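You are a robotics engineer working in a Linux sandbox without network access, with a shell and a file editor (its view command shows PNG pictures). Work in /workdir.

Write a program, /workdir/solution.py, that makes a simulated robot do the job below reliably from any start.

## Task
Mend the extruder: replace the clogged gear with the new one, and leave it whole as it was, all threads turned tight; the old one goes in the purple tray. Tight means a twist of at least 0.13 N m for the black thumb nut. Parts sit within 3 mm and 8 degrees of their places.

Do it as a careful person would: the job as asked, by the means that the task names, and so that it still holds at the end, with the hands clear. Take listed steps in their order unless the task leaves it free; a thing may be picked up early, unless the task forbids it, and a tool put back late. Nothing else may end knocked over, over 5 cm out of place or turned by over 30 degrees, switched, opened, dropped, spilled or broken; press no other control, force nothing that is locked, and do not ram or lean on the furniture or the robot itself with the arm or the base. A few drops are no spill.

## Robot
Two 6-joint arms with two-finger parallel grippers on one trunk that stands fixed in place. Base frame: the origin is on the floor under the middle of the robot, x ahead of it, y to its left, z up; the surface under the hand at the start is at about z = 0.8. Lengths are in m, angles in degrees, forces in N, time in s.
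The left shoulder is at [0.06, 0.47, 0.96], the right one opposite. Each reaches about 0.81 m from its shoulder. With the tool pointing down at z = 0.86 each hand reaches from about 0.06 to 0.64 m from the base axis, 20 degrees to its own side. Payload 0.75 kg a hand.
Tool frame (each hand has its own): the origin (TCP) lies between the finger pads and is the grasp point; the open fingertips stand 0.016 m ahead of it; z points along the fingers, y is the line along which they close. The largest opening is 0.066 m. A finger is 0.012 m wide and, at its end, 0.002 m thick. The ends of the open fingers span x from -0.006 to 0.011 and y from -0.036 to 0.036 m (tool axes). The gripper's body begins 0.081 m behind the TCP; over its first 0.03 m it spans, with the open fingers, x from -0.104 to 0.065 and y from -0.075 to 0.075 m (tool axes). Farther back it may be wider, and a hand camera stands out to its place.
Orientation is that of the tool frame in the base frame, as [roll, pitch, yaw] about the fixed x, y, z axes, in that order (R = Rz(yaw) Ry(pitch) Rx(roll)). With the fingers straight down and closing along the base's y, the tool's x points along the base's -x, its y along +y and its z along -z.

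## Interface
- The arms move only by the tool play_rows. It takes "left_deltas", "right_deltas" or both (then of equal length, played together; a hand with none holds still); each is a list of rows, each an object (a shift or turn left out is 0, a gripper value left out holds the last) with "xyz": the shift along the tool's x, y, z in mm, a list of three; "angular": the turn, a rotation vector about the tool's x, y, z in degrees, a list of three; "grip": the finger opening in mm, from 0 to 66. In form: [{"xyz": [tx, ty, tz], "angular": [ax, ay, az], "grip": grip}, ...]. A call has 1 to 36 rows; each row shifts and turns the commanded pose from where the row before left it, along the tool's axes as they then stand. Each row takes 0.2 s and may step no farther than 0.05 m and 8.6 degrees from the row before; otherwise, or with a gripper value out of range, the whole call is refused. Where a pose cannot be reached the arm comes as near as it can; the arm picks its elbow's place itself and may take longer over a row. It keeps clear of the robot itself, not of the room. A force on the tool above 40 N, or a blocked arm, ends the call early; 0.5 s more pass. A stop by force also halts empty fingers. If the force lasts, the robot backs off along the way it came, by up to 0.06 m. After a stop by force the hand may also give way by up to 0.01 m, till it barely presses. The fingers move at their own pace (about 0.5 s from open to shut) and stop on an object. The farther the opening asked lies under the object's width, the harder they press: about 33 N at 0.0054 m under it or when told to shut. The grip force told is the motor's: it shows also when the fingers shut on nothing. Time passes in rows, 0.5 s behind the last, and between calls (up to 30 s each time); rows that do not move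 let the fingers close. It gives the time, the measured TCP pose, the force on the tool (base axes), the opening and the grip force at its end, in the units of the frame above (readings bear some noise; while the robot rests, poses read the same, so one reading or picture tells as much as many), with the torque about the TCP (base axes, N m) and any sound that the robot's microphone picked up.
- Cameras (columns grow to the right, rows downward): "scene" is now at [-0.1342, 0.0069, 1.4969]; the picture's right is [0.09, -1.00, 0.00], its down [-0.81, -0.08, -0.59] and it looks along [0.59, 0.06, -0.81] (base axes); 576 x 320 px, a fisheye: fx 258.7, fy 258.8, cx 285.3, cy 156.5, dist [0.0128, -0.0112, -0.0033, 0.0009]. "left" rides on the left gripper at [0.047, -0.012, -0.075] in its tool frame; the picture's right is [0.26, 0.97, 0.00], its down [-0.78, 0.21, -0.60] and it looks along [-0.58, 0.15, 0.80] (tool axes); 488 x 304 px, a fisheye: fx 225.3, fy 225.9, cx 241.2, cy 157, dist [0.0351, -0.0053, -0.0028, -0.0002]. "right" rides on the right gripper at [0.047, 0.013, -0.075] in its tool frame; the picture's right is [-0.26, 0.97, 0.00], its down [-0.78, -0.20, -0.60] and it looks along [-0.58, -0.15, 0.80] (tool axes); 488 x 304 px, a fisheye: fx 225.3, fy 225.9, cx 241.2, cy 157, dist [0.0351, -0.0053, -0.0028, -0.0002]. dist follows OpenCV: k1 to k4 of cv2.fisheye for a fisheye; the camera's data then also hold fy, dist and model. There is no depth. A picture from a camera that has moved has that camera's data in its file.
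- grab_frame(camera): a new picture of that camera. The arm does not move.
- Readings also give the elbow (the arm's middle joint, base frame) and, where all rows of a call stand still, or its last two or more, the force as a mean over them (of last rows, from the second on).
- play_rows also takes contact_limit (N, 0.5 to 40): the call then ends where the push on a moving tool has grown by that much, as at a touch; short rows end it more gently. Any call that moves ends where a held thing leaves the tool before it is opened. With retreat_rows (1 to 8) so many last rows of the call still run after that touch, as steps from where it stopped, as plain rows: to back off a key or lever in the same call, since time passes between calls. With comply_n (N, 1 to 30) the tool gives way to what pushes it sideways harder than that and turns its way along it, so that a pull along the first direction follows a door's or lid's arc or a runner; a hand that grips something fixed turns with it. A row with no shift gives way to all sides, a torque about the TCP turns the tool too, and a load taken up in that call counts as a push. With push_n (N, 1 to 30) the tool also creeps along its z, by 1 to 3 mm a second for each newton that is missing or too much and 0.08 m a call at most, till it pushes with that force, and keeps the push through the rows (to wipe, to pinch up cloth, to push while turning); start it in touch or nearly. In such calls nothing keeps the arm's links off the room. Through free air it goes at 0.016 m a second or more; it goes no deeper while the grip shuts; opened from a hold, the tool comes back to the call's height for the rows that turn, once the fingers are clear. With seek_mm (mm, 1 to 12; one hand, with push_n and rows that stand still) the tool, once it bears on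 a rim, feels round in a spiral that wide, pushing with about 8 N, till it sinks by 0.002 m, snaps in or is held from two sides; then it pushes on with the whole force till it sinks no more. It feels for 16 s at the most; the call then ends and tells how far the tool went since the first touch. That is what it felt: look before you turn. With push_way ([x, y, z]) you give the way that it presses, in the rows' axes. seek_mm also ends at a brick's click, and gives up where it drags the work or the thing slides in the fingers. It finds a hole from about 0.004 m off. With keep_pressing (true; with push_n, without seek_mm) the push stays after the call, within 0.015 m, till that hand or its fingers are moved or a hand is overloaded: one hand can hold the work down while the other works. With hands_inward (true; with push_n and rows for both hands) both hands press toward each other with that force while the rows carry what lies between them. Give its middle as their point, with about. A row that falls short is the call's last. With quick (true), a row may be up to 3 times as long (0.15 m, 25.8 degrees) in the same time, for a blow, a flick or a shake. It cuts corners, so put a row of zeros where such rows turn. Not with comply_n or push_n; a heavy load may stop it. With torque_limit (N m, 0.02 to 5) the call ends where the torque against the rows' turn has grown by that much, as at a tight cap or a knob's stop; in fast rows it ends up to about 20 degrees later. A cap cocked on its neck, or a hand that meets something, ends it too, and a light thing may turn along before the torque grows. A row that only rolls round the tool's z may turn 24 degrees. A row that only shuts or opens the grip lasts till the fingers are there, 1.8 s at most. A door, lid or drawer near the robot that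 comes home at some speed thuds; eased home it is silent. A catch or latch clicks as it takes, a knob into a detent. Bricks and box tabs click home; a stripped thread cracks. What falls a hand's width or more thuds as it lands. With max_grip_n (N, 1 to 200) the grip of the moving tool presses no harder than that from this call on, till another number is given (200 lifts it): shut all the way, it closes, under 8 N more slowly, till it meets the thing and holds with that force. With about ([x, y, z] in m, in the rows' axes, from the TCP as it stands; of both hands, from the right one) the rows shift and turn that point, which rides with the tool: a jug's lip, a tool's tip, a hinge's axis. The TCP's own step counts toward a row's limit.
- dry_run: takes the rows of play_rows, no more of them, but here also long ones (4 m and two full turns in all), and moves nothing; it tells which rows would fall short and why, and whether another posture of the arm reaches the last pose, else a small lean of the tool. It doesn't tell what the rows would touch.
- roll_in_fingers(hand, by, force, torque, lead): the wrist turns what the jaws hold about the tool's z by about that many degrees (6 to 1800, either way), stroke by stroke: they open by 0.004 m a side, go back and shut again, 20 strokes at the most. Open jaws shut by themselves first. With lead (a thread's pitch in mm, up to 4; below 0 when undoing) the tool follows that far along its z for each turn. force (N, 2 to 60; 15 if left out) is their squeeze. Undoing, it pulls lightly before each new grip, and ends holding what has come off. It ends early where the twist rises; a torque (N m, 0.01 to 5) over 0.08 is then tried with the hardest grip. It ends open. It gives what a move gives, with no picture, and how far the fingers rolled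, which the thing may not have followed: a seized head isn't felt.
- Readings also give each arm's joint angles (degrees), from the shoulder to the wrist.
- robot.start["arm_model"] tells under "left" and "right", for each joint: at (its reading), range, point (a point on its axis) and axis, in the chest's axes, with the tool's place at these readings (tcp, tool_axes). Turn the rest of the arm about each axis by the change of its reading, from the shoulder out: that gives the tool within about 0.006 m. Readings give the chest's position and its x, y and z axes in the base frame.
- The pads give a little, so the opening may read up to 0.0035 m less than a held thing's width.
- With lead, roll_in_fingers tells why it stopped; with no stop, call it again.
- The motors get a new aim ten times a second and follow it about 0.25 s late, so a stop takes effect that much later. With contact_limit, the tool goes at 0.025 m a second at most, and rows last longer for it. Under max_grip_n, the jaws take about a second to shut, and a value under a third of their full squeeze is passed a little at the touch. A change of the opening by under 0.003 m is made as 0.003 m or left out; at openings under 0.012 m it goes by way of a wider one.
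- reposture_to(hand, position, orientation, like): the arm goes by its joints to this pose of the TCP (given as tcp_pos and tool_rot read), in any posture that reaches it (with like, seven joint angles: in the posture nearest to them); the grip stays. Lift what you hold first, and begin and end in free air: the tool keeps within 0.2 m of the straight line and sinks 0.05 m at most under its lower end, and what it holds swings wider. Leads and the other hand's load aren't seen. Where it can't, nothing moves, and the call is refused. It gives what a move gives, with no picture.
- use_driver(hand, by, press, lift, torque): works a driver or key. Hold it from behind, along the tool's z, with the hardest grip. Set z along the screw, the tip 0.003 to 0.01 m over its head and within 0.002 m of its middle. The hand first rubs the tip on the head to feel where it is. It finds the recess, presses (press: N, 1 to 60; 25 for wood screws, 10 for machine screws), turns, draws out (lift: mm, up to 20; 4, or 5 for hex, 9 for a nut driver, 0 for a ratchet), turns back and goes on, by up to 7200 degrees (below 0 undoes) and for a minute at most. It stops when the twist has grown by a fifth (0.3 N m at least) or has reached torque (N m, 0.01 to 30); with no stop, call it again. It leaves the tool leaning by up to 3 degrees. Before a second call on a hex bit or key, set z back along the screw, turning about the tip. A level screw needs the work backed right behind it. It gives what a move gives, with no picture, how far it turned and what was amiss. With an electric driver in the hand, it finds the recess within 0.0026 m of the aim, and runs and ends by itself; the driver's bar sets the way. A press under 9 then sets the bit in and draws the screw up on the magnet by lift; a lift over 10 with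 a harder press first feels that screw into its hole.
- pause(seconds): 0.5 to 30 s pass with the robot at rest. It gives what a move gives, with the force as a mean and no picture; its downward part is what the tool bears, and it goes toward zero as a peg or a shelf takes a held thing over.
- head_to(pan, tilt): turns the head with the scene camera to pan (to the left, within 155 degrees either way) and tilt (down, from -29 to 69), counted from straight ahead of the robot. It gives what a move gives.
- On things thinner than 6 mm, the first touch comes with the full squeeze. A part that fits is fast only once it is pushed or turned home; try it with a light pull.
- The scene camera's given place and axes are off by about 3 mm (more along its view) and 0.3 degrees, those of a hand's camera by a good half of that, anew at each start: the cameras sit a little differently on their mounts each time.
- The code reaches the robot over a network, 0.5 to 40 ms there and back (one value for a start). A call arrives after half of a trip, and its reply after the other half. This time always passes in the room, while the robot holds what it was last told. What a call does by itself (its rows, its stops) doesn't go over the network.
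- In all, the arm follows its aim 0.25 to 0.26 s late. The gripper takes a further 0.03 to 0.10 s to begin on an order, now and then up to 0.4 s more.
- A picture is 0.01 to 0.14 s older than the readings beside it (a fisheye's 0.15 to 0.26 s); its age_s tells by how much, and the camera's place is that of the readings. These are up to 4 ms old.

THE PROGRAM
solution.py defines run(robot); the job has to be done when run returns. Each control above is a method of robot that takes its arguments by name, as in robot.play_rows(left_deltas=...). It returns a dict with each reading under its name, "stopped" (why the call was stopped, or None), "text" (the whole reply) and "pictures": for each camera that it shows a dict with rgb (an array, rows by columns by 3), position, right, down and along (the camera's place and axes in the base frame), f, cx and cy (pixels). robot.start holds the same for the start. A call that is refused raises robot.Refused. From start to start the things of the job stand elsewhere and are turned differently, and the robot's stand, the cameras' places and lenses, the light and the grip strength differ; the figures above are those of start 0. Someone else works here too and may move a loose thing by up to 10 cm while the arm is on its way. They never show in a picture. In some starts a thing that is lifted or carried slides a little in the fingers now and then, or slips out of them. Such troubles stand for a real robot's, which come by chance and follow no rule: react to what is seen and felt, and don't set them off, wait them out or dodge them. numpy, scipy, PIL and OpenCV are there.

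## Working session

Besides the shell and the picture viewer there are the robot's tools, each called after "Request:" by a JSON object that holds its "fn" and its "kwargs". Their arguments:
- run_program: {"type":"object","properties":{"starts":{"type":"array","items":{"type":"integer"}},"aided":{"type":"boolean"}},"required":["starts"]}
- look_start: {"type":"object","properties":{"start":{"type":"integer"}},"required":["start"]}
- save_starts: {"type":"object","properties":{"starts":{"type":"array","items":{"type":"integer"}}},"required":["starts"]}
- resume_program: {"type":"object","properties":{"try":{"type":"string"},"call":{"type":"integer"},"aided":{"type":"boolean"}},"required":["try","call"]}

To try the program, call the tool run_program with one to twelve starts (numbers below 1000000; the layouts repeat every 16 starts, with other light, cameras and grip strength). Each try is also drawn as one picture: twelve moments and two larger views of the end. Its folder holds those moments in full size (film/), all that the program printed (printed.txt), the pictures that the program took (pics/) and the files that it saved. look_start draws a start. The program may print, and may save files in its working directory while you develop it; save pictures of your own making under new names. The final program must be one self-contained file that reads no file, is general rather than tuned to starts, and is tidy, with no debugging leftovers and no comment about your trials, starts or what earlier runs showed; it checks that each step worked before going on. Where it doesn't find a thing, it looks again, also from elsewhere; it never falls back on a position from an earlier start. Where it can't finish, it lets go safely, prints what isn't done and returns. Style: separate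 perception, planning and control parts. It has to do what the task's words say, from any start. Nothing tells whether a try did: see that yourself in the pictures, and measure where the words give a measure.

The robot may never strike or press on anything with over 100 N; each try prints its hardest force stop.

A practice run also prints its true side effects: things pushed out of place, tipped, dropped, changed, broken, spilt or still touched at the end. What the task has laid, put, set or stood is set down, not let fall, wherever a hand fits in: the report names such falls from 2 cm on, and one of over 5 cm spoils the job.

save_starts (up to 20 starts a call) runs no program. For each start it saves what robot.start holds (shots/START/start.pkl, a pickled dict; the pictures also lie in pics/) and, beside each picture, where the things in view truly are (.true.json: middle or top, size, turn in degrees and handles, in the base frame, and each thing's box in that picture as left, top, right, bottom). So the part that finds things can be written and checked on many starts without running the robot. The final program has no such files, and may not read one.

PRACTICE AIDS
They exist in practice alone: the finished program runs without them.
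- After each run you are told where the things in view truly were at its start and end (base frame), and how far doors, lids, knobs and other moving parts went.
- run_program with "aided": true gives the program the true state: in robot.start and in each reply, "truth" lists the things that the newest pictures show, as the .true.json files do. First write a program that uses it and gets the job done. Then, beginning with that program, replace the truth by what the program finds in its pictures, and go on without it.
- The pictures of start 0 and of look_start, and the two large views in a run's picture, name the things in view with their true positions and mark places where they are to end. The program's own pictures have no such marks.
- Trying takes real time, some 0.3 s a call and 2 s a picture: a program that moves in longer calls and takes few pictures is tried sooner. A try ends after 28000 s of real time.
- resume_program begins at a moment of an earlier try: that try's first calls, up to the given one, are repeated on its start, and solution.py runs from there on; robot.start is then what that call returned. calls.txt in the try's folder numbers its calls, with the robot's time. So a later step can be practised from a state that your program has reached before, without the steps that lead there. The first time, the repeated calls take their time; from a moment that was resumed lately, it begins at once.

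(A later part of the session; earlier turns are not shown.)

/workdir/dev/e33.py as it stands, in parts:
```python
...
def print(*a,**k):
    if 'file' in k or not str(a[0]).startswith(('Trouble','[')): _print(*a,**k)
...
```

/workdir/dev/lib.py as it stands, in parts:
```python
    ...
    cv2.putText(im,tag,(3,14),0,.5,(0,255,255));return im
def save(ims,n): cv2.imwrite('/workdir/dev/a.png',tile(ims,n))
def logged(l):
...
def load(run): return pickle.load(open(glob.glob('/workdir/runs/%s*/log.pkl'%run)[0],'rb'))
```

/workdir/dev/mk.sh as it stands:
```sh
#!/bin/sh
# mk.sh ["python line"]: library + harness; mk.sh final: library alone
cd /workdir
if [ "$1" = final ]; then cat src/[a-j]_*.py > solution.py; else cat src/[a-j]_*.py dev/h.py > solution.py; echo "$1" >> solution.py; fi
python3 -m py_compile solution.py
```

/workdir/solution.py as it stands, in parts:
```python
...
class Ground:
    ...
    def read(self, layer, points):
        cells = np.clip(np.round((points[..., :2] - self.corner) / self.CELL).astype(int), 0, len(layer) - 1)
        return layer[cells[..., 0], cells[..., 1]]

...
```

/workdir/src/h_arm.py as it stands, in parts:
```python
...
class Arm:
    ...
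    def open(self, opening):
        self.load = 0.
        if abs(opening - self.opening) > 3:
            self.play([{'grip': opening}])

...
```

Request:
{"fn": "run_program", "kwargs": {"starts": [96,97,98,99,100,101,102,103,104,105], "aided": false}}

```text
start 96: the program ran to its end; ended at 921 s after 693 calls; force stops 0; side effects: none; picture: runs/043_start96/film.png
truly, at the start (base frame, m): extruder motor middle [0.426, 0.13, 0.839], turned -174.0 degrees; new gear middle [0.485, 0.076, 0.81], turned 22.0 degrees; extruder cover middle [0.427, 0.122, 0.869], turned -174.0 degrees; black thumb nut middle [0.441, 0.139, 0.88], turned -174.0 degrees; black thumb nut middle [0.413, 0.105, 0.88], turned -174.0 degrees; worn tray top [0.463, -0.047, 0.804], turned -92.0 degrees; purple tray middle [0.463, -0.047, 0.811], turned -92.0 degrees; grey printed cover middle [0.625, 0.16, 0.815], turned -90.0 degrees; purple misprint middle [0.66, 0.3, 0.818], turned -90.0 degrees; green misprint middle [0.68, 0.245, 0.817], turned -90.0 degrees; sanding block middle [0.64, 0.0, 0.815], turned -75.0 degrees; hex key middle [0.72, 0.14, 0.802], turned -85.0 degrees; scrap mill crank middle [0.78, 0.463, 0.935], turned to 0.0 degrees (shut 0.0, open 360.0)
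truly, at the end (base frame, m): extruder motor middle [0.431, 0.131, 0.839], turned -172.0 degrees; extruder cover middle [0.432, 0.123, 0.869], turned -172.0 degrees; black thumb nut middle [0.445, 0.14, 0.88], turned 110.0 degrees; black thumb nut middle [0.419, 0.105, 0.88], turned 72.0 degrees; worn tray top [0.464, -0.048, 0.804], turned -92.0 degrees
truly, parts that move: scrap mill crank turns from 0 (shut) to 360 (open) degrees: 0 at the start, 0 to 0 on the way, 0 at the end; brass insert of the blue mount slides from 0 (shut) to 10 (open) mm: 0 at the start, 0 to 0 on the way, 0 at the end; brass insert of the orange mount slides from 0 (shut) to 10 (open) mm: 0 at the start, 0 to 0 on the way, 0 at the end; scrap mill drawer slides from 0 (shut) to 85 (open) mm: 0 at the start, 0 to 0 on the way, 0 at the end; kitchen scale tare button slides from 0 (shut) to 2 (open) mm: -0 at the start, -0 to -0 on the way, -0 at the end
Trouble: the new gear does not go on
The first nut took 0.28 N m.
The second nut took 0.27 N m.

start 97: the program ran to its end; ended at 944 s after 725 calls; force stops 0; side effects: none; picture: runs/043_start97/film.png
truly, at the start (base frame, m): extruder motor middle [0.365, 0.079, 0.839], turned -131.0 degrees; new gear middle [0.417, -0.056, 0.81], turned -73.0 degrees; extruder cover middle [0.372, 0.073, 0.869], turned -131.0 degrees; black thumb nut middle [0.37, 0.095, 0.88], turned -131.0 degrees; black thumb nut middle [0.373, 0.051, 0.88], turned -131.0 degrees; worn tray top [0.311, -0.054, 0.804], turned 77.0 degrees; grey printed cover middle [0.525, 0.11, 0.815], turned -90.0 degrees; purple misprint middle [0.56, 0.25, 0.818], turned -90.0 degrees; purple tray middle [0.311, -0.054, 0.811], turned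 77.0 degrees; green misprint middle [0.58, 0.195, 0.817], turned -90.0 degrees; hex key middle [0.62, 0.09, 0.802], turned -85.0 degrees; sanding block middle [0.54, -0.05, 0.815], turned -75.0 degrees; scrap mill crank middle [0.68, 0.413, 0.935], turned to 0.0 degrees (shut 0.0, open 360.0); orange printed mount middle [0.69, 0.08, 0.81], turned -90.0 degrees; blue printed mount middle [0.71, 0.17, 0.81], turned -90.0 degrees; scrap mill drawer middle [0.669, 0.44, 0.841], slid to 0.0 (shut 0.0, open 0.085)
truly, at the end (base frame, m): extruder motor middle [0.367, 0.081, 0.839], turned -130.0 degrees; new gear middle [0.374, 0.075, 0.854], turned -92.0 degrees; extruder cover middle [0.374, 0.076, 0.869], turned -130.0 degrees; black thumb nut middle [0.372, 0.097, 0.88], turned 158.0 degrees; black thumb nut middle [0.376, 0.054, 0.88], turned 99.0 degrees; clogged gear middle [0.311, -0.036, 0.814], turned -108.0 degrees; worn tray top [0.312, -0.055, 0.804], turned 77.0 degrees; kitchen scale tare button middle [0.564, -0.285, 0.819], slid to -0.0 (shut 0.0, open 0.002); blue pla filament spool middle [0.605, -0.49, 0.831], turned -70.0 degrees; purple misprint middle [0.56, 0.25, 0.818], turned -90.0 degrees; scrap mill crank middle [0.68, 0.413, 0.935], turned to 0.0 degrees (shut 0.0, open 360.0); purple tray middle [0.312, -0.055, 0.811], turned 77.0 degrees; green misprint middle [0.58, 0.195, 0.817], turned -90.0 degrees; scrap mill drawer middle [0.669, 0.44, 0.841], slid to 0.0 (shut 0.0, open 0.085)
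truly, parts that move: scrap mill crank turns from 0 (shut) to 360 (open) degrees: 0 at the start, 0 to 0 on the way, 0 at the end; scrap mill drawer slides from 0 (shut) to 85 (open) mm: 0 at the start, 0 to 0 on the way, 0 at the end; kitchen scale tare button slides from 0 (shut) to 2 (open) mm: -0 at the start, -0 to -0 on the way, -0 at the end; brass insert of the blue mount slides from 0 (shut) to 10 (open) mm: 0 at the start, 0 to 0 on the way, 0 at the end; brass insert of the orange mount slides from 0 (shut) to 10 (open) mm: 0 at the start, 0 to 0 on the way, 0 at the end
Trouble: the new gear is not where it was
The first nut took 0.25 N m.
The second nut took 0.28 N m.

start 98: the program ran to its end; ended at 1054 s after 809 calls; force stops 0; side effects: none; picture: runs/043_start98/film.png
truly, at the start (base frame, m): extruder motor middle [0.399, 0.083, 0.839], turned -40.0 degrees; new gear middle [0.463, 0.088, 0.81], turned 174.0 degrees; extruder cover middle [0.405, 0.089, 0.869], turned -40.0 degrees; black thumb nut middle [0.383, 0.087, 0.88], turned -40.0 degrees; black thumb nut middle [0.427, 0.091, 0.88], turned -40.0 degrees; worn tray top [0.439, -0.046, 0.804], turned -50.0 degrees; purple tray middle [0.439, -0.046, 0.811], turned -50.0 degrees; sanding block middle [0.64, 0.0, 0.815], turned -75.0 degrees; grey printed cover middle [0.625, 0.16, 0.815], turned -90.0 degrees; purple misprint middle [0.66, 0.3, 0.818], turned -90.0 degrees; green misprint middle [0.68, 0.245, 0.817], turned -90.0 degrees
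truly, at the end (base frame, m): extruder motor middle [0.404, 0.081, 0.839], turned -37.0 degrees; new gear middle [0.409, 0.088, 0.854], turned 166.0 degrees; extruder cover middle [0.409, 0.088, 0.869], turned -37.0 degrees; black thumb nut middle [0.387, 0.085, 0.88], turned -64.0 degrees; clogged gear middle [0.43, -0.031, 0.814], turned -97.0 degrees; worn tray top [0.439, -0.046, 0.804], turned -50.0 degrees
truly, parts that move: brass insert of the blue mount slides from 0 (shut) to 10 (open) mm: 0 at the start, 0 to 0 on the way, 0 at the end; kitchen scale tare button slides from 0 (shut) to 2 (open) mm: -0 at the start, -0 to -0 on the way, -0 at the end; brass insert of the orange mount slides from 0 (shut) to 10 (open) mm: 0 at the start, 0 to 0 on the way, 0 at the end; scrap mill crank turns from 0 (shut) to 360 (open) degrees: 0 at the start, 0 to 0 on the way, 0 at the end; scrap mill drawer slides from 0 (shut) to 85 (open) mm: 0 at the start, 0 to 0 on the way, 0 at the end
Trouble: the cover is not where it was
The first nut took 0.28 N m.
The second nut took 0.25 N m.

start 99: the program ran to its end; ended at 892 s after 693 calls; force stops 0; side effects: none; picture: runs/043_start99/film.png
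truly, at the start (base frame, m): extruder motor middle [0.296, 0.091, 0.839], turned -114.0 degrees; new gear middle [0.351, -0.025, 0.81], turned 134.0 degrees; extruder cover middle [0.304, 0.087, 0.869], turned -114.0 degrees; black thumb nut middle [0.296, 0.108, 0.88], turned -114.0 degrees; black thumb nut middle [0.312, 0.067, 0.88], turned -114.0 degrees; worn tray top [0.37, -0.15, 0.804], turned -87.0 degrees; purple tray middle [0.37, -0.15, 0.811], turned -87.0 degrees; grey printed cover middle [0.525, 0.16, 0.815], turned -90.0 degrees; sanding block middle [0.54, 0.0, 0.815], turned -75.0 degrees; green misprint middle [0.58, 0.245, 0.817], turned -90.0 degrees; kitchen scale tare button middle [0.564, -0.235, 0.819], slid to -0.0 (shut 0.0, open 0.002); purple misprint middle [0.56, 0.3, 0.818], turned -90.0 degrees; hex key middle [0.62, 0.14, 0.802], turned -85.0 degrees; kitchen scale middle [0.65, -0.18, 0.809], turned -90.0 degrees; orange printed mount middle [0.69, 0.13, 0.81], turned -90.0 degrees; steel parts dish middle [0.72, 0.02, 0.821], turned -90.0 degrees
truly, at the end (base frame, m): extruder motor middle [0.294, 0.091, 0.839], turned -112.0 degrees; new gear middle [0.302, 0.088, 0.854], turned 114.0 degrees; extruder cover middle [0.301, 0.089, 0.869], turned -112.0 degrees; black thumb nut middle [0.293, 0.108, 0.88], turned -168.0 degrees; black thumb nut middle [0.311, 0.068, 0.88], turned 100.0 degrees; clogged gear middle [0.364, -0.138, 0.814], turned -109.0 degrees; worn tray top [0.37, -0.15, 0.804], turned -87.0 degrees; purple misprint middle [0.56, 0.3, 0.818], turned -90.0 degrees; purple tray middle [0.37, -0.15, 0.811], turned -87.0 degrees; blue pla filament spool middle [0.605, -0.44, 0.831], turned -70.0 degrees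; scrap mill crank middle [0.68, 0.463, 0.935], turned to 0.0 degrees (shut 0.0, open 360.0); green misprint middle [0.58, 0.245, 0.817], turned -90.0 degrees; grey printed cover middle [0.525, 0.16, 0.815], turned -90.0 degrees; scrap mill drawer middle [0.669, 0.49, 0.841], slid to 0.0 (shut 0.0, open 0.085)
truly, parts that move: kitchen scale tare button slides from 0 (shut) to 2 (open) mm: -0 at the start, -0 to -0 on the way, -0 at the end; scrap mill crank turns from 0 (shut) to 360 (open) degrees: 0 at the start, 0 to 0 on the way, 0 at the end; scrap mill drawer slides from 0 (shut) to 85 (open) mm: 0 at the start, 0 to 0 on the way, 0 at the end; brass insert of the orange mount slides from 0 (shut) to 10 (open) mm: 0 at the start, 0 to 0 on the way, 0 at the end; brass insert of the blue mount slides from 0 (shut) to 10 (open) mm: 0 at the start, 0 to 0 on the way, 0 at the end
The first nut took 0.24 N m.
The second nut took 0.26 N m.

start 100: the program ran to its end; ended at 937 s after 734 calls; force stops 0; side effects: none; picture: runs/043_start100/film.png
truly, at the start (base frame, m): extruder motor middle [0.399, 0.047, 0.839], turned -133.0 degrees; new gear middle [0.372, 0.121, 0.81], turned 173.0 degrees; extruder cover middle [0.406, 0.041, 0.869], turned -133.0 degrees; black thumb nut middle [0.405, 0.063, 0.88], turned -133.0 degrees; worn tray top [0.346, -0.115, 0.804], turned -91.0 degrees; purple tray middle [0.346, -0.115, 0.811], turned -91.0 degrees; sanding block middle [0.54, -0.1, 0.815], turned -75.0 degrees; grey printed cover middle [0.525, 0.06, 0.815], turned -90.0 degrees; purple misprint middle [0.56, 0.2, 0.818], turned -90.0 degrees; green misprint middle [0.58, 0.145, 0.817], turned -90.0 degrees; hex key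 middle [0.62, 0.04, 0.802], turned -85.0 degrees; kitchen scale middle [0.65, -0.28, 0.809], turned -90.0 degrees; orange printed mount middle [0.69, 0.03, 0.81], turned -90.0 degrees; scrap mill crank middle [0.68, 0.363, 0.935], turned to 0.0 degrees (shut 0.0, open 360.0); steel parts dish middle [0.72, -0.08, 0.821], turned -90.0 degrees; blue printed mount middle [0.71, 0.12, 0.81], turned -90.0 degrees
truly, at the end (base frame, m): extruder motor middle [0.403, 0.049, 0.839], turned -133.0 degrees; extruder cover middle [0.409, 0.043, 0.869], turned -132.0 degrees; black thumb nut middle [0.409, 0.065, 0.88], turned 153.0 degrees; clogged gear middle [0.35, -0.099, 0.814], turned -110.0 degrees; worn tray top [0.346, -0.116, 0.804], turned -91.0 degrees; kitchen scale tare button middle [0.564, -0.335, 0.819], slid to -0.0 (shut 0.0, open 0.002); purple tray middle [0.346, -0.116, 0.811], turned -91.0 degrees; scrap mill crank middle [0.68, 0.363, 0.935], turned to 0.0 degrees (shut 0.0, open 360.0); blue pla filament spool middle [0.605, -0.54, 0.831], turned -70.0 degrees; purple misprint middle [0.56, 0.2, 0.818], turned -90.0 degrees; scrap mill drawer middle [0.669, 0.39, 0.841], slid to 0.0 (shut 0.0, open 0.085); kitchen scale middle [0.65, -0.28, 0.809], turned -90.0 degrees
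truly, parts that move: scrap mill crank turns from 0 (shut) to 360 (open) degrees: 0 at the start, 0 to 0 on the way, 0 at the end; scrap mill drawer slides from 0 (shut) to 85 (open) mm: 0 at the start, 0 to 0 on the way, 0 at the end; kitchen scale tare button slides from 0 (shut) to 2 (open) mm: -0 at the start, -0 to -0 on the way, -0 at the end; brass insert of the orange mount slides from 0 (shut) to 10 (open) mm: 0 at the start, 0 to 0 on the way, 0 at the end; brass insert of the blue mount slides from 0 (shut) to 10 (open) mm: 0 at the start, 0 to 0 on the way, 0 at the end; press heater switch turns from 0 (shut) to 50 (open) degrees: -0 at the start, -0 to -0 on the way, -0 at the end
Trouble: the left hand lost what it held
Trouble: the first nut missed its stud
The first nut took 0.24 N m.
The second nut took 0.24 N m.

start 101: the program ran to its end; ended at 918 s after 718 calls; force stops 0; side effects: none; picture: runs/043_start101/film.png
truly, at the start (base frame, m): extruder motor middle [0.428, -0.025, 0.839], turned -88.0 degrees; new gear middle [0.281, 0.102, 0.81], turned -8.0 degrees; extruder cover middle [0.437, -0.025, 0.869], turned -88.0 degrees; black thumb nut middle [0.421, -0.01, 0.88], turned -88.0 degrees; black thumb nut middle [0.453, -0.04, 0.88], turned -88.0 degrees; worn tray top [0.37, -0.15, 0.804], turned -87.0 degrees; purple tray middle [0.37, -0.15, 0.811], turned -87.0 degrees; grey printed cover middle [0.525, 0.16, 0.815], turned -90.0 degrees; sanding block middle [0.54, 0.0, 0.815], turned -75.0 degrees; green misprint middle [0.58, 0.245, 0.817], turned -90.0 degrees; hex key middle [0.62, 0.14, 0.802], turned -85.0 degrees; purple misprint middle [0.56, 0.3, 0.818], turned -90.0 degrees
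truly, at the end (base frame, m): extruder motor middle [0.43, -0.031, 0.839], turned -81.0 degrees; extruder cover middle [0.439, -0.029, 0.869], turned -81.0 degrees; black thumb nut middle [0.421, -0.017, 0.88], turned -134.0 degrees; black thumb nut middle [0.456, -0.043, 0.88], turned 157.0 degrees; clogged gear middle [0.369, -0.138, 0.814], turned -106.0 degrees; worn tray top [0.37, -0.15, 0.804], turned -87.0 degrees; purple tray middle [0.37, -0.15, 0.811], turned -87.0 degrees; blue pla filament spool middle [0.605, -0.44, 0.831], turned -70.0 degrees; purple misprint middle [0.56, 0.3, 0.818], turned -90.0 degrees; kitchen scale tare button middle [0.564, -0.235, 0.819], slid to -0.0 (shut 0.0, open 0.002); scrap mill crank middle [0.68, 0.463, 0.935], turned to 0.0 degrees (shut 0.0, open 360.0); green misprint middle [0.58, 0.245, 0.817], turned -90.0 degrees; grey printed cover middle [0.525, 0.16, 0.815], turned -90.0 degrees; scrap mill drawer middle [0.669, 0.49, 0.841], slid to 0.0 (shut 0.0, open 0.085)
truly, parts that move: scrap mill crank turns from 0 (shut) to 360 (open) degrees: 0 at the start, 0 to 0 on the way, 0 at the end; scrap mill drawer slides from 0 (shut) to 85 (open) mm: 0 at the start, 0 to 0 on the way, 0 at the end; kitchen scale tare button slides from 0 (shut) to 2 (open) mm: -0 at the start, -0 to -0 on the way, -0 at the end; brass insert of the orange mount slides from 0 (shut) to 10 (open) mm: 0 at the start, 0 to 0 on the way, 0 at the end; brass insert of the blue mount slides from 0 (shut) to 10 (open) mm: 0 at the start, 0 to 0 on the way, 0 at the end
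The first nut took 0.29 N m.
The second nut took 0.26 N m.

start 102: the program ran to its end; ended at 945 s after 722 calls; force stops 0; side effects: none; picture: runs/043_start102/film.png
truly, at the start (base frame, m): extruder motor middle [0.343, 0.238, 0.839], turned -79.0 degrees; extruder cover middle [0.352, 0.24, 0.869], turned -79.0 degrees; black thumb nut middle [0.333, 0.252, 0.88], turned -79.0 degrees; black thumb nut middle [0.37, 0.228, 0.88], turned -79.0 degrees; worn tray top [0.392, 0.113, 0.804], turned 120.0 degrees; purple tray middle [0.392, 0.113, 0.811], turned 120.0 degrees; sanding block middle [0.54, 0.05, 0.815], turned -75.0 degrees; grey printed cover middle [0.525, 0.21, 0.815], turned -90.0 degrees; purple misprint middle [0.56, 0.35, 0.818], turned -90.0 degrees; green misprint middle [0.58, 0.295, 0.817], turned -90.0 degrees; hex key middle [0.62, 0.19, 0.802], turned -85.0 degrees; kitchen scale middle [0.65, -0.13, 0.809], turned -90.0 degrees
truly, at the end (base frame, m): extruder motor middle [0.342, 0.244, 0.839], turned -72.0 degrees; new gear middle [0.35, 0.247, 0.854], turned 132.0 degrees; extruder cover middle [0.351, 0.247, 0.869], turned -72.0 degrees; black thumb nut middle [0.33, 0.257, 0.88], turned -154.0 degrees; black thumb nut middle [0.369, 0.237, 0.88], turned 149.0 degrees; clogged gear middle [0.394, 0.113, 0.814], turned -90.0 degrees; worn tray top [0.392, 0.113, 0.804], turned 120.0 degrees; purple misprint middle [0.56, 0.35, 0.818], turned -90.0 degrees; grey printed cover middle [0.525, 0.21, 0.815], turned -90.0 degrees; blue pla filament spool middle [0.605, -0.39, 0.831], turned -70.0 degrees; green misprint middle [0.58, 0.295, 0.817], turned -90.0 degrees; purple tray middle [0.392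, 0.113, 0.811], turned 120.0 degrees; scrap mill crank middle [0.68, 0.513, 0.935], turned to 0.0 degrees (shut 0.0, open 360.0); orange petg filament spool middle [0.605, -0.615, 0.831], turned -120.0 degrees
truly, parts that move: scrap mill crank turns from 0 (shut) to 360 (open) degrees: 0 at the start, 0 to 0 on the way, 0 at the end; brass insert of the blue mount slides from 0 (shut) to 10 (open) mm: 0 at the start, 0 to 0 on the way, 0 at the end; brass insert of the orange mount slides from 0 (shut) to 10 (open) mm: 0 at the start, 0 to 0 on the way, 0 at the end; scrap mill drawer slides from 0 (shut) to 85 (open) mm: 0 at the start, 0 to 0 on the way, 0 at the end; kitchen scale tare button slides from 0 (shut) to 2 (open) mm: -0 at the start, -0 to -0 on the way, -0 at the end; press heater switch turns from 0 (shut) to 50 (open) degrees: -0 at the start, -0 to -0 on the way, -0 at the end
Trouble: the tray is not where it was
Trouble: the second nut is not where it was
The first nut took 0.26 N m.
The second nut took 0.26 N m.

start 103: the program ran to its end; ended at 1210 s after 911 calls; force stops 0; side effects: none; picture: runs/043_start103/film.png
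truly, at the start (base frame, m): extruder motor middle [0.354, 0.109, 0.839], turned -31.0 degrees; new gear middle [0.233, -0.148, 0.81], turned -144.0 degrees; extruder cover middle [0.358, 0.117, 0.869], turned -31.0 degrees; black thumb nut middle [0.337, 0.111, 0.88], turned -31.0 degrees; black thumb nut middle [0.38, 0.122, 0.88], turned -31.0 degrees; worn tray top [0.343, -0.149, 0.804], turned 158.0 degrees; purple tray middle [0.343, -0.149, 0.811], turned 158.0 degrees; sanding block middle [0.54, -0.1, 0.815], turned -75.0 degrees; grey printed cover middle [0.525, 0.06, 0.815], turned -90.0 degrees; purple misprint middle [0.56, 0.2, 0.818], turned -90.0 degrees; green misprint middle [0.58, 0.145, 0.817], turned -90.0 degrees; hex key middle [0.62, 0.04, 0.802], turned -85.0 degrees; scrap mill crank middle [0.68, 0.363, 0.935], turned to 0.0 degrees (shut 0.0, open 360.0)
truly, at the end (base frame, m): extruder motor middle [0.352, 0.112, 0.839], turned -25.0 degrees; new gear middle [0.356, 0.12, 0.854], turned -111.0 degrees; extruder cover middle [0.356, 0.12, 0.869], turned -25.0 degrees; black thumb nut middle [0.335, 0.112, 0.88], turned 165.0 degrees; black thumb nut middle [0.376, 0.127, 0.88], turned -178.0 degrees; clogged gear middle [0.343, -0.149, 0.814], turned -112.0 degrees; worn tray top [0.343, -0.149, 0.804], turned 158.0 degrees; kitchen scale tare button middle [0.564, -0.335, 0.819], slid to -0.0 (shut 0.0, open 0.002); purple tray middle [0.343, -0.149, 0.811], turned 158.0 degrees; scrap mill crank middle [0.68, 0.363, 0.935], turned to 0.0 degrees (shut 0.0, open 360.0); blue pla filament spool middle [0.605, -0.54, 0.831], turned -70.0 degrees; purple misprint middle [0.56, 0.2, 0.818], turned -90.0 degrees; scrap mill drawer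 middle [0.669, 0.39, 0.841], slid to 0.0 (shut 0.0, open 0.085)
truly, parts that move: scrap mill crank turns from 0 (shut) to 360 (open) degrees: 0 at the start, 0 to 0 on the way, 0 at the end; kitchen scale tare button slides from 0 (shut) to 2 (open) mm: -0 at the start, -0 to -0 on the way, -0 at the end; scrap mill drawer slides from 0 (shut) to 85 (open) mm: 0 at the start, 0 to 0 on the way, 0 at the end; brass insert of the orange mount slides from 0 (shut) to 10 (open) mm: 0 at the start, 0 to 0 on the way, 0 at the end; brass insert of the blue mount slides from 0 (shut) to 10 (open) mm: 0 at the start, 0 to 0 on the way, 0 at the end
Trouble: the second nut is not where it was
Trouble: the second nut is not where it was
Trouble: the second nut is not where it was
Trouble: the second nut is not where it was
Trouble: the second nut is not where it was
Trouble: the second nut is not where it was
The first nut took 0.28 N m.
The second nut took 0.34 N m.

start 104: the program ran to its end; ended at 890 s after 697 calls; force stops 0; side effects: none; picture: runs/043_start104/film.png
truly, at the start (base frame, m): extruder motor middle [0.291, 0.049, 0.839], turned -62.0 degrees; new gear middle [0.301, 0.172, 0.81], turned -140.0 degrees; extruder cover middle [0.298, 0.053, 0.869], turned -62.0 degrees; black thumb nut middle [0.277, 0.06, 0.88], turned -62.0 degrees; black thumb nut middle [0.319, 0.046, 0.88], turned -62.0 degrees; worn tray top [0.41, 0.098, 0.804], turned 87.0 degrees; grey printed cover middle [0.525, 0.26, 0.815], turned -90.0 degrees; purple tray middle [0.41, 0.098, 0.811], turned 87.0 degrees; sanding block middle [0.54, 0.1, 0.815], turned -75.0 degrees; green misprint middle [0.58, 0.345, 0.817], turned -90.0 degrees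; purple misprint middle [0.56, 0.4, 0.818], turned -90.0 degrees; kitchen scale tare button middle [0.564, -0.135, 0.819], slid to -0.0 (shut 0.0, open 0.002); hex key middle [0.62, 0.24, 0.802], turned -85.0 degrees
truly, at the end (base frame, m): extruder motor middle [0.288, 0.045, 0.839], turned -59.0 degrees; new gear middle [0.296, 0.049, 0.854], turned -138.0 degrees; extruder cover middle [0.296, 0.049, 0.869], turned -59.0 degrees; black thumb nut middle [0.274, 0.055, 0.88], turned -21.0 degrees; black thumb nut middle [0.317, 0.044, 0.88], turned 168.0 degrees; clogged gear middle [0.411, 0.098, 0.814], turned -93.0 degrees; worn tray top [0.41, 0.098, 0.804], turned 87.0 degrees; grey printed cover middle [0.525, 0.26, 0.815], turned -90.0 degrees; purple misprint middle [0.56, 0.4, 0.818], turned -90.0 degrees; green misprint middle [0.58, 0.345, 0.817], turned -90.0 degrees; blue pla filament spool middle [0.605, -0.34, 0.831], turned -70.0 degrees; orange petg filament spool middle [0.605, -0.565, 0.831], turned -120.0 degrees; purple tray middle [0.41, 0.098, 0.811], turned 87.0 degrees; scrap mill crank middle [0.68, 0.563, 0.935], turned to 0.0 degrees (shut 0.0, open 360.0); hex key middle [0.62, 0.24, 0.802], turned -85.0 degrees
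truly, parts that move: kitchen scale tare button slides from 0 (shut) to 2 (open) mm: -0 at the start, -0 to -0 on the way, -0 at the end; scrap mill crank turns from 0 (shut) to 360 (open) degrees: 0 at the start, 0 to 0 on the way, 0 at the end; brass insert of the orange mount slides from 0 (shut) to 10 (open) mm: 0 at the start, 0 to 0 on the way, 0 at the end; brass insert of the blue mount slides from 0 (shut) to 10 (open) mm: 0 at the start, 0 to 0 on the way, 0 at the end
The first nut took 0.26 N m.
The second nut took 0.27 N m.

start 105: the program ran to its end; ended at 860 s after 671 calls; force stops 0; side effects: none; picture: runs/043_start105/film.png
truly, at the start (base frame, m): extruder motor middle [0.417, 0.089, 0.839], turned -85.0 degrees; new gear middle [0.356, 0.153, 0.81], turned 153.0 degrees; extruder cover middle [0.426, 0.09, 0.869], turned -85.0 degrees; black thumb nut middle [0.409, 0.104, 0.88], turned -85.0 degrees; black thumb nut middle [0.443, 0.076, 0.88], turned -85.0 degrees; worn tray top [0.47, -0.05, 0.804], turned -87.0 degrees; purple tray middle [0.47, -0.05, 0.811], turned -87.0 degrees; grey printed cover middle [0.625, 0.26, 0.815], turned -90.0 degrees; sanding block middle [0.64, 0.1, 0.815], turned -75.0 degrees; kitchen scale tare button middle [0.664, -0.135, 0.819], slid to -0.0 (shut 0.0, open 0.002); green misprint middle [0.68, 0.345, 0.817], turned -90.0 degrees; hex key middle [0.72, 0.24, 0.802], turned -85.0 degrees; purple misprint middle [0.66, 0.4, 0.818], turned -90.0 degrees
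truly, at the end (base frame, m): extruder motor middle [0.419, 0.09, 0.839], turned -78.0 degrees; extruder cover middle [0.427, 0.092, 0.869], turned -78.0 degrees; black thumb nut middle [0.409, 0.103, 0.88], turned -146.0 degrees; black thumb nut middle [0.446, 0.079, 0.88], turned 169.0 degrees; worn tray top [0.47, -0.05, 0.804], turned -87.0 degrees; grey printed cover middle [0.625, 0.26, 0.815], turned -90.0 degrees; purple misprint middle [0.66, 0.4, 0.818], turned -90.0 degrees
truly, parts that move: kitchen scale tare button slides from 0 (shut) to 2 (open) mm: -0 at the start, -0 to -0 on the way, -0 at the end; brass insert of the orange mount slides from 0 (shut) to 10 (open) mm: 0 at the start, 0 to 0 on the way, 0 at the end; brass insert of the blue mount slides from 0 (shut) to 10 (open) mm: 0 at the start, 0 to 0 on the way, 0 at the end; scrap mill drawer slides from 0 (shut) to 85 (open) mm: 0 at the start, 0 to 0 on the way, 0 at the end; scrap mill crank turns from 0 (shut) to 360 (open) degrees: 0 at the start, 0 to 0 on the way, 0 at the end
The first nut took 0.27 N m.
The second nut took 0.27 N m.
```

```bash
cd /workdir; ls runs/043_start96 runs/043_start96/film; ls runs/043_start96/pics | tail -5; python3 -c "
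from PIL import Image;print(Image.open('runs/043_start96/film.png').size)
import glob
for f in sorted(glob.glob('runs/043_start96/film/*')): print(f,Image.open(f).size)"
```

```text
runs/043_start96:
calls.txt
film
film.png
pics
printed.txt
solution.py

runs/043_start96/film:
00_0s.png
01_41s.png
02_81s.png
03_121s.png
04_174s.png
05_243s.png
06_301s.png
07_413s.png
08_571s.png
09_703s.png
10_824s.png
11_921s.png
734_left.png
737_left.json
737_left.png
742_left.json
742_left.png
(1280, 1000)
runs/043_start96/film/00_0s.png (640, 400)
runs/043_start96/film/01_41s.png (640, 400)
runs/043_start96/film/02_81s.png (640, 400)
runs/043_start96/film/03_121s.png (640, 400)
runs/043_start96/film/04_174s.png (640, 400)
runs/043_start96/film/05_243s.png (640, 400)
runs/043_start96/film/06_301s.png (640, 400)
runs/043_start96/film/07_413s.png (640, 400)
runs/043_start96/film/08_571s.png (640, 400)
runs/043_start96/film/09_703s.png (640, 400)
runs/043_start96/film/10_824s.png (640, 400)
runs/043_start96/film/11_921s.png (640, 400)
```

View /workdir/runs/043_start96/film.png

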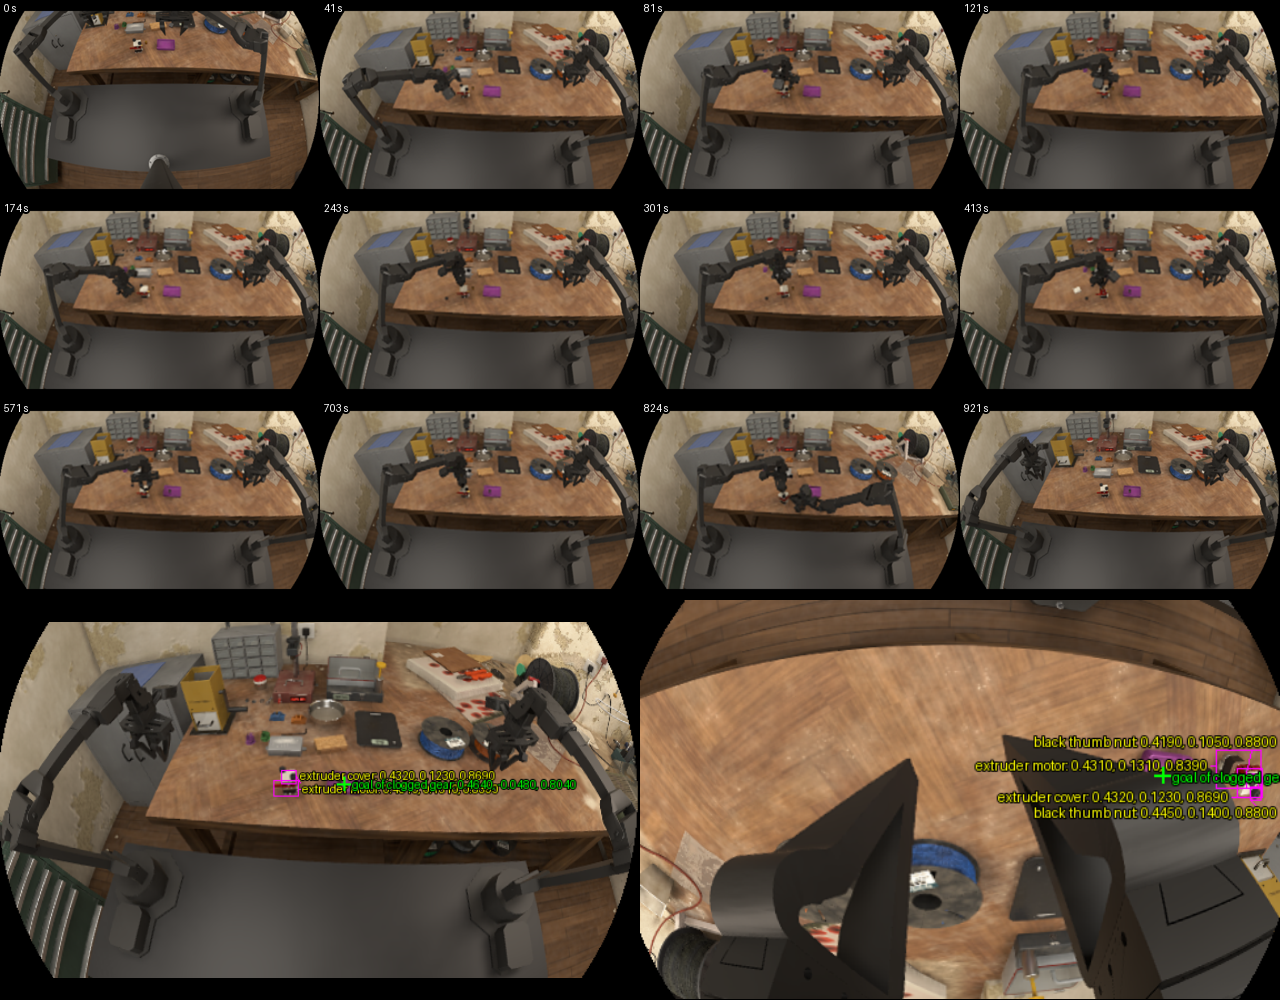

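```bash
cd /workdir; cat > dev/ends.py <<'E'
import sys,glob,numpy as np,cv2
run=sys.argv[1];tiles=[]
for d in sorted(glob.glob('runs/%s_start*'%run),key=lambda s:int(s.split('start')[1])):
    f=sorted(glob.glob(d+'/film/*'))[-1];im=cv2.imread(f)
    b,g,r=[im[...,i].astype(int) for i in range(3)]
    m=cv2.blur(((b>g+25)&(r>g+35)).astype(np.float32),(15,15));y,x=np.unravel_index(m.argmax(),m.shape)
    a=cv2.resize(im[max(y-55,0):y+35,max(x-100,0):x+35],(360,240),interpolation=cv2.INTER_CUBIC)
    rs=sorted(glob.glob(d+'/pics/*_right.png'));p=cv2.imread(rs[-1])
    c=cv2.resize(p[30:220,140:360],(280,240),interpolation=cv2.INTER_CUBIC)
    t=np.hstack([a,c]);cv2.putText(t,d.split('start')[1],(4,20),0,.7,(0,255,255),2);tiles.append(t)
while len(tiles)%2: tiles.append(0*tiles[0])
cv2.imwrite('dev/a.png',np.vstack([np.hstack(tiles[i:i+2]) for i in range(0,len(tiles),2)]))
E
python3 dev/ends.py 043
```

```text
(no output)
```

View /workdir/dev/a.png

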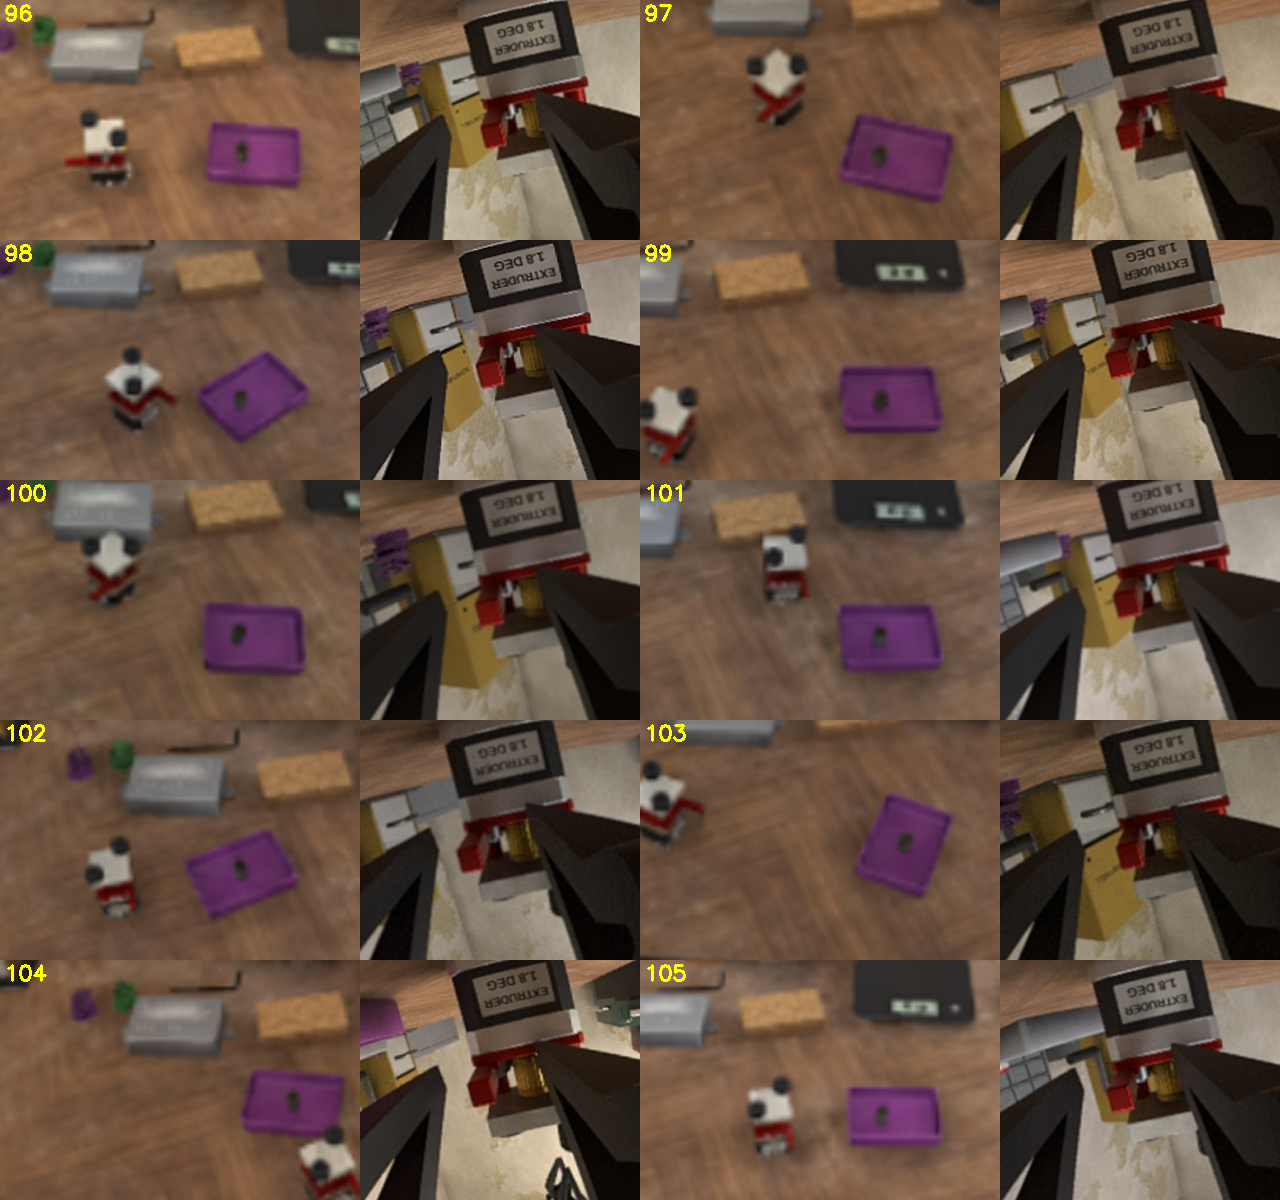

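```bash
cd /workdir; cp solution.py dev/final_043.py; head -5 runs/043_start103/calls.txt | cut -c1-200; grep -n "" runs/043_start103/printed.txt | head; python3 - <<'E'
import re
L=open('runs/043_start103/calls.txt').read().split('\n')
print(len(L))
for l in L:
    if 'grip' in l and "'grip': 0" in l or '"grip": 0' in l: print(l[:30],end=' | ')
E
```

```text
1 1.2 s play_rows
2 4.8 s play_rows
3 5.9 s play_rows
4 8.6 s play_rows
5 9.7 s head_to
1:Trouble: the second nut is not where it was
2:Trouble: the second nut is not where it was
3:Trouble: the second nut is not where it was
4:Trouble: the second nut is not where it was
5:Trouble: the second nut is not where it was
6:Trouble: the second nut is not where it was
7:The first nut took 0.28 N m.
8:The second nut took 0.34 N m.
912
```

```bash
cd /workdir; sh dev/mk.sh; echo built
```

```text
built
```

Request:
{"fn": "run_program", "kwargs": {"starts": [103,96,102], "aided": true}}

```text
start 103: the program ran to its end; ended at 915 s after 704 calls; force stops 0; side effects: none; picture: runs/044_start103/film.png
truly, at the start (base frame, m): extruder motor middle [0.354, 0.109, 0.839], turned -31.0 degrees; new gear middle [0.233, -0.148, 0.81], turned -144.0 degrees; extruder cover middle [0.358, 0.117, 0.869], turned -31.0 degrees; black thumb nut middle [0.337, 0.111, 0.88], turned -31.0 degrees; black thumb nut middle [0.38, 0.122, 0.88], turned -31.0 degrees; worn tray top [0.343, -0.149, 0.804], turned 158.0 degrees; purple tray middle [0.343, -0.149, 0.811], turned 158.0 degrees; sanding block middle [0.54, -0.1, 0.815], turned -75.0 degrees; grey printed cover middle [0.525, 0.06, 0.815], turned -90.0 degrees; purple misprint middle [0.56, 0.2, 0.818], turned -90.0 degrees; green misprint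 middle [0.58, 0.145, 0.817], turned -90.0 degrees; hex key middle [0.62, 0.04, 0.802], turned -85.0 degrees; scrap mill crank middle [0.68, 0.363, 0.935], turned to 0.0 degrees (shut 0.0, open 360.0)
truly, at the end (base frame, m): extruder motor middle [0.355, 0.108, 0.839], turned -29.0 degrees; new gear middle [0.36, 0.116, 0.854], turned -135.0 degrees; extruder cover middle [0.359, 0.116, 0.869], turned -29.0 degrees; black thumb nut middle [0.338, 0.11, 0.88], turned -60.0 degrees; black thumb nut middle [0.381, 0.122, 0.88], turned -149.0 degrees; clogged gear middle [0.336, -0.141, 0.814], turned -112.0 degrees; worn tray top [0.343, -0.149, 0.804], turned 158.0 degrees; kitchen scale tare button middle [0.564, -0.335, 0.819], slid to -0.0 (shut 0.0, open 0.002); purple tray middle [0.343, -0.149, 0.811], turned 158.0 degrees; scrap mill crank middle [0.68, 0.363, 0.935], turned to 0.0 degrees (shut 0.0, open 360.0); blue pla filament spool middle [0.605, -0.54, 0.831], turned -70.0 degrees; purple misprint middle [0.56, 0.2, 0.818], turned -90.0 degrees; scrap mill drawer middle [0.669, 0.39, 0.841], slid to 0.0 (shut 0.0, open 0.085)
truly, parts that move: scrap mill crank turns from 0 (shut) to 360 (open) degrees: 0 at the start, 0 to 0 on the way, 0 at the end; kitchen scale tare button slides from 0 (shut) to 2 (open) mm: -0 at the start, -0 to -0 on the way, -0 at the end; scrap mill drawer slides from 0 (shut) to 85 (open) mm: 0 at the start, 0 to 0 on the way, 0 at the end; brass insert of the orange mount slides from 0 (shut) to 10 (open) mm: 0 at the start, 0 to 0 on the way, 0 at the end; brass insert of the blue mount slides from 0 (shut) to 10 (open) mm: 0 at the start, 0 to 0 on the way, 0 at the end
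The first nut took 0.24 N m.
The second nut took 0.25 N m.
t=915 pics 130

start 96: the program ran to its end; ended at 1155 s after 868 calls; force stops 0; side effects: none; picture: runs/044_start96/film.png
truly, at the start (base frame, m): extruder motor middle [0.426, 0.13, 0.839], turned -174.0 degrees; new gear middle [0.485, 0.076, 0.81], turned 22.0 degrees; extruder cover middle [0.427, 0.122, 0.869], turned -174.0 degrees; black thumb nut middle [0.441, 0.139, 0.88], turned -174.0 degrees; black thumb nut middle [0.413, 0.105, 0.88], turned -174.0 degrees; worn tray top [0.463, -0.047, 0.804], turned -92.0 degrees; purple tray middle [0.463, -0.047, 0.811], turned -92.0 degrees; grey printed cover middle [0.625, 0.16, 0.815], turned -90.0 degrees; purple misprint middle [0.66, 0.3, 0.818], turned -90.0 degrees; green misprint middle [0.68, 0.245, 0.817], turned -90.0 degrees; sanding block middle [0.64, 0.0, 0.815], turned -75.0 degrees; hex key middle [0.72, 0.14, 0.802], turned -85.0 degrees; scrap mill crank middle [0.78, 0.463, 0.935], turned to 0.0 degrees (shut 0.0, open 360.0)
truly, at the end (base frame, m): extruder motor middle [0.426, 0.13, 0.839], turned -172.0 degrees; extruder cover middle [0.427, 0.121, 0.869], turned -172.0 degrees; black thumb nut middle [0.441, 0.139, 0.88], turned 102.0 degrees; black thumb nut middle [0.414, 0.104, 0.88], turned 71.0 degrees; worn tray top [0.463, -0.047, 0.804], turned -92.0 degrees
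truly, parts that move: scrap mill crank turns from 0 (shut) to 360 (open) degrees: 0 at the start, 0 to 0 on the way, 0 at the end; brass insert of the blue mount slides from 0 (shut) to 10 (open) mm: 0 at the start, 0 to 0 on the way, 0 at the end; brass insert of the orange mount slides from 0 (shut) to 10 (open) mm: 0 at the start, 0 to 0 on the way, 0 at the end; scrap mill drawer slides from 0 (shut) to 85 (open) mm: 0 at the start, 0 to 0 on the way, 0 at the end; kitchen scale tare button slides from 0 (shut) to 2 (open) mm: -0 at the start, -0 to -0 on the way, -0 at the end
Trouble: the new gear is not where it was
[298] step 6
Trouble: the new gear is not where it was
[386] step 6
Trouble: the cover is not where it was
[466] step 7
The first nut took 0.25 N m.
The second nut took 0.26 N m.
t=1155 pics 174

start 102: the program ran to its end; ended at 908 s after 703 calls; force stops 0; side effects: none; picture: runs/044_start102/film.png
truly, at the start (base frame, m): extruder motor middle [0.343, 0.238, 0.839], turned -79.0 degrees; extruder cover middle [0.352, 0.24, 0.869], turned -79.0 degrees; black thumb nut middle [0.333, 0.252, 0.88], turned -79.0 degrees; black thumb nut middle [0.37, 0.228, 0.88], turned -79.0 degrees; worn tray top [0.392, 0.113, 0.804], turned 120.0 degrees; purple tray middle [0.392, 0.113, 0.811], turned 120.0 degrees; sanding block middle [0.54, 0.05, 0.815], turned -75.0 degrees; grey printed cover middle [0.525, 0.21, 0.815], turned -90.0 degrees; purple misprint middle [0.56, 0.35, 0.818], turned -90.0 degrees; green misprint middle [0.58, 0.295, 0.817], turned -90.0 degrees; hex key middle [0.62, 0.19, 0.802], turned -85.0 degrees; kitchen scale middle [0.65, -0.13, 0.809], turned -90.0 degrees
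truly, at the end (base frame, m): extruder motor middle [0.343, 0.245, 0.839], turned -71.0 degrees; new gear middle [0.351, 0.248, 0.854], turned -166.0 degrees; extruder cover middle [0.351, 0.249, 0.869], turned -72.0 degrees; black thumb nut middle [0.332, 0.258, 0.88], turned -100.0 degrees; black thumb nut middle [0.371, 0.239, 0.88], turned 127.0 degrees; clogged gear middle [0.393, 0.111, 0.814], turned -94.0 degrees; worn tray top [0.393, 0.112, 0.804], turned 120.0 degrees; purple misprint middle [0.56, 0.35, 0.818], turned -90.0 degrees; grey printed cover middle [0.525, 0.21, 0.815], turned -90.0 degrees; blue pla filament spool middle [0.605, -0.39, 0.831], turned -70.0 degrees; green misprint middle [0.58, 0.295, 0.817], turned -90.0 degrees; purple tray middle [0.393, 0.112, 0.811], turned 120.0 degrees; scrap mill crank middle [0.68, 0.513, 0.935], turned to 0.0 degrees (shut 0.0, open 360.0); orange petg filament spool middle [0.605, -0.615, 0.831], turned -120.0 degrees
truly, parts that move: scrap mill crank turns from 0 (shut) to 360 (open) degrees: 0 at the start, 0 to 0 on the way, 0 at the end; brass insert of the blue mount slides from 0 (shut) to 10 (open) mm: 0 at the start, 0 to 0 on the way, 0 at the end; brass insert of the orange mount slides from 0 (shut) to 10 (open) mm: 0 at the start, 0 to 0 on the way, 0 at the end; scrap mill drawer slides from 0 (shut) to 85 (open) mm: 0 at the start, 0 to 0 on the way, 0 at the end; kitchen scale tare button slides from 0 (shut) to 2 (open) mm: -0 at the start, -0 to -0 on the way, -0 at the end; press heater switch turns from 0 (shut) to 50 (open) degrees: -0 at the start, -0 to -0 on the way, -0 at the end
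The first nut took 0.26 N m.
The second nut took 0.30 N m.
t=908 pics 131
```

```bash
cd /workdir; cp dev/final_043.py solution.py; python3 - <<'E'
import glob,json,numpy as np
fs=sorted(glob.glob('runs/043_start103/pics/*_left.json'))
print(len(fs));print(json.load(open(fs[5])).keys())
print(' '.join('%s:%s'%(f.split('/')[-1][:3],','.join('%d'%(1000*v) for v in json.load(open(f))['position'])) for f in fs))
E
```

```text
159
dict_keys(['position', 'right', 'down', 'along', 'f', 'cx', 'cy', 'fy', 'dist', 'model', 'age_s'])
000:264,157,1160 009:258,401,1153 013:289,182,1063 016:258,207,1015 019:365,58,1014 022:252,51,978 025:265,194,967 029:408,210,973 032:402,109,1015 035:314,133,1013 040:425,103,998 051:425,103,966 062:424,104,967 073:424,103,968 084:423,103,969 094:424,104,967 105:423,103,970 116:424,105,969 126:424,103,969 129:425,103,970 135:342,149,968 138:342,150,980 149:379,235,923 154:382,92,999 164:381,92,967 174:381,93,968 184:380,93,969 194:381,93,969 204:381,92,969 214:380,91,972 224:381,91,969 234:380,95,972 237:381,93,969 243:299,139,966 246:300,139,978 255:233,222,924 261:333,70,1011 264:336,67,957 267:335,67,982 276:249,-35,923 281:311,92,996 284:310,93,942 288:311,93,973 292:287,-66,913 299:291,-58,901 305:283,-44,960 307:272,-71,903 310:264,-80,867 313:263,-86,871 327:267,147,905 332:190,62,994 334:191,61,933 337:190,61,901 341:191,62,899 345:311,92,995 348:309,93,966 351:311,95,966 354:309,94,966 357:309,93,965 360:310,93,956 363:310,93,943 367:310,93,972 372:249,-39,989 374:250,-41,925 377:249,-37,889 381:337,66,983 385:338,67,971 388:337,67,961 390:337,66,954 394:336,67,984 398:447,168,995 400:447,166,927 403:445,168,893 408:387,68,987 411:390,69,975 416:347,77,969 420:391,68,970 429:391,69,971 439:389,70,969 448:391,70,969 458:391,71,969 467:390,70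,968 477:389,72,966 486:391,72,965 495:389,72,964 505:387,73,967 509:280,138,994 515:327,203,984 519:231,228,935 523:246,131,976 529:338,151,994 532:338,151,965 536:427,198,965 543:391,151,936 547:295,172,968 552:315,76,936 556:273,201,1063 559:329,200,938 563:231,228,936 567:247,129,934 571:279,141,995 577:328,201,937 581:230,228,936 585:247,131,934 588:279,139,994 595:326,202,936 599:231,228,936 603:247,131,935 606:276,143,996 612:326,202,938 616:231,228,936 621:247,131,938 624:278,141,997 630:326,202,937 634:230,227,935 638:248,132,937 642:278,142,996 648:326,204,937 652:231,229,936 656:247,131,938 659:281,139,995 661:283,138,931 664:282,139,893 668:438,118,988 672:439,117,973 677:393,118,969 681:438,117,971 690:437,119,970 699:435,121,968 709:434,121,968 718:434,122,967 727:434,121,966 736:433,123,966 746:434,123,967 755:433,123,964 764:434,124,966 768:371,191,997 771:370,194,964 775:353,193,964 781:387,117,999 784:388,117,965 790:441,155,966 792:438,150,966 798:345,184,996 801:346,186,966 804:348,187,965 808:355,198,965 854:443,133,992 857:449,135,965 881:408,118,994 884:409,122,966 907:407,121,996 910:406,123,965 934:405,123,995 937:403,121,966 940:404,124,966 959:346,194,996 962:347,194,965 966:291,132,965
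```

```bash
cd /workdir; python3 - <<'E'
import cv2,numpy as np
ids=[255,509,515,519,523,556,559,563,567,571,577,581,585,588,642,648,652,656,659,661,664]
t=[]
for i in ids:
    im=cv2.imread('runs/043_start103/pics/%03d_left.png'%i)[20:250,110:390].copy();cv2.putText(im,str(i),(4,20),0,.7,(0,255,255),2);t.append(im)
while len(t)%5:t.append(0*t[0])
cv2.imwrite('dev/a.png',np.vstack([np.hstack(t[i:i+5]) for i in range(0,len(t),5)]))
E
```

```text
(no output)
```

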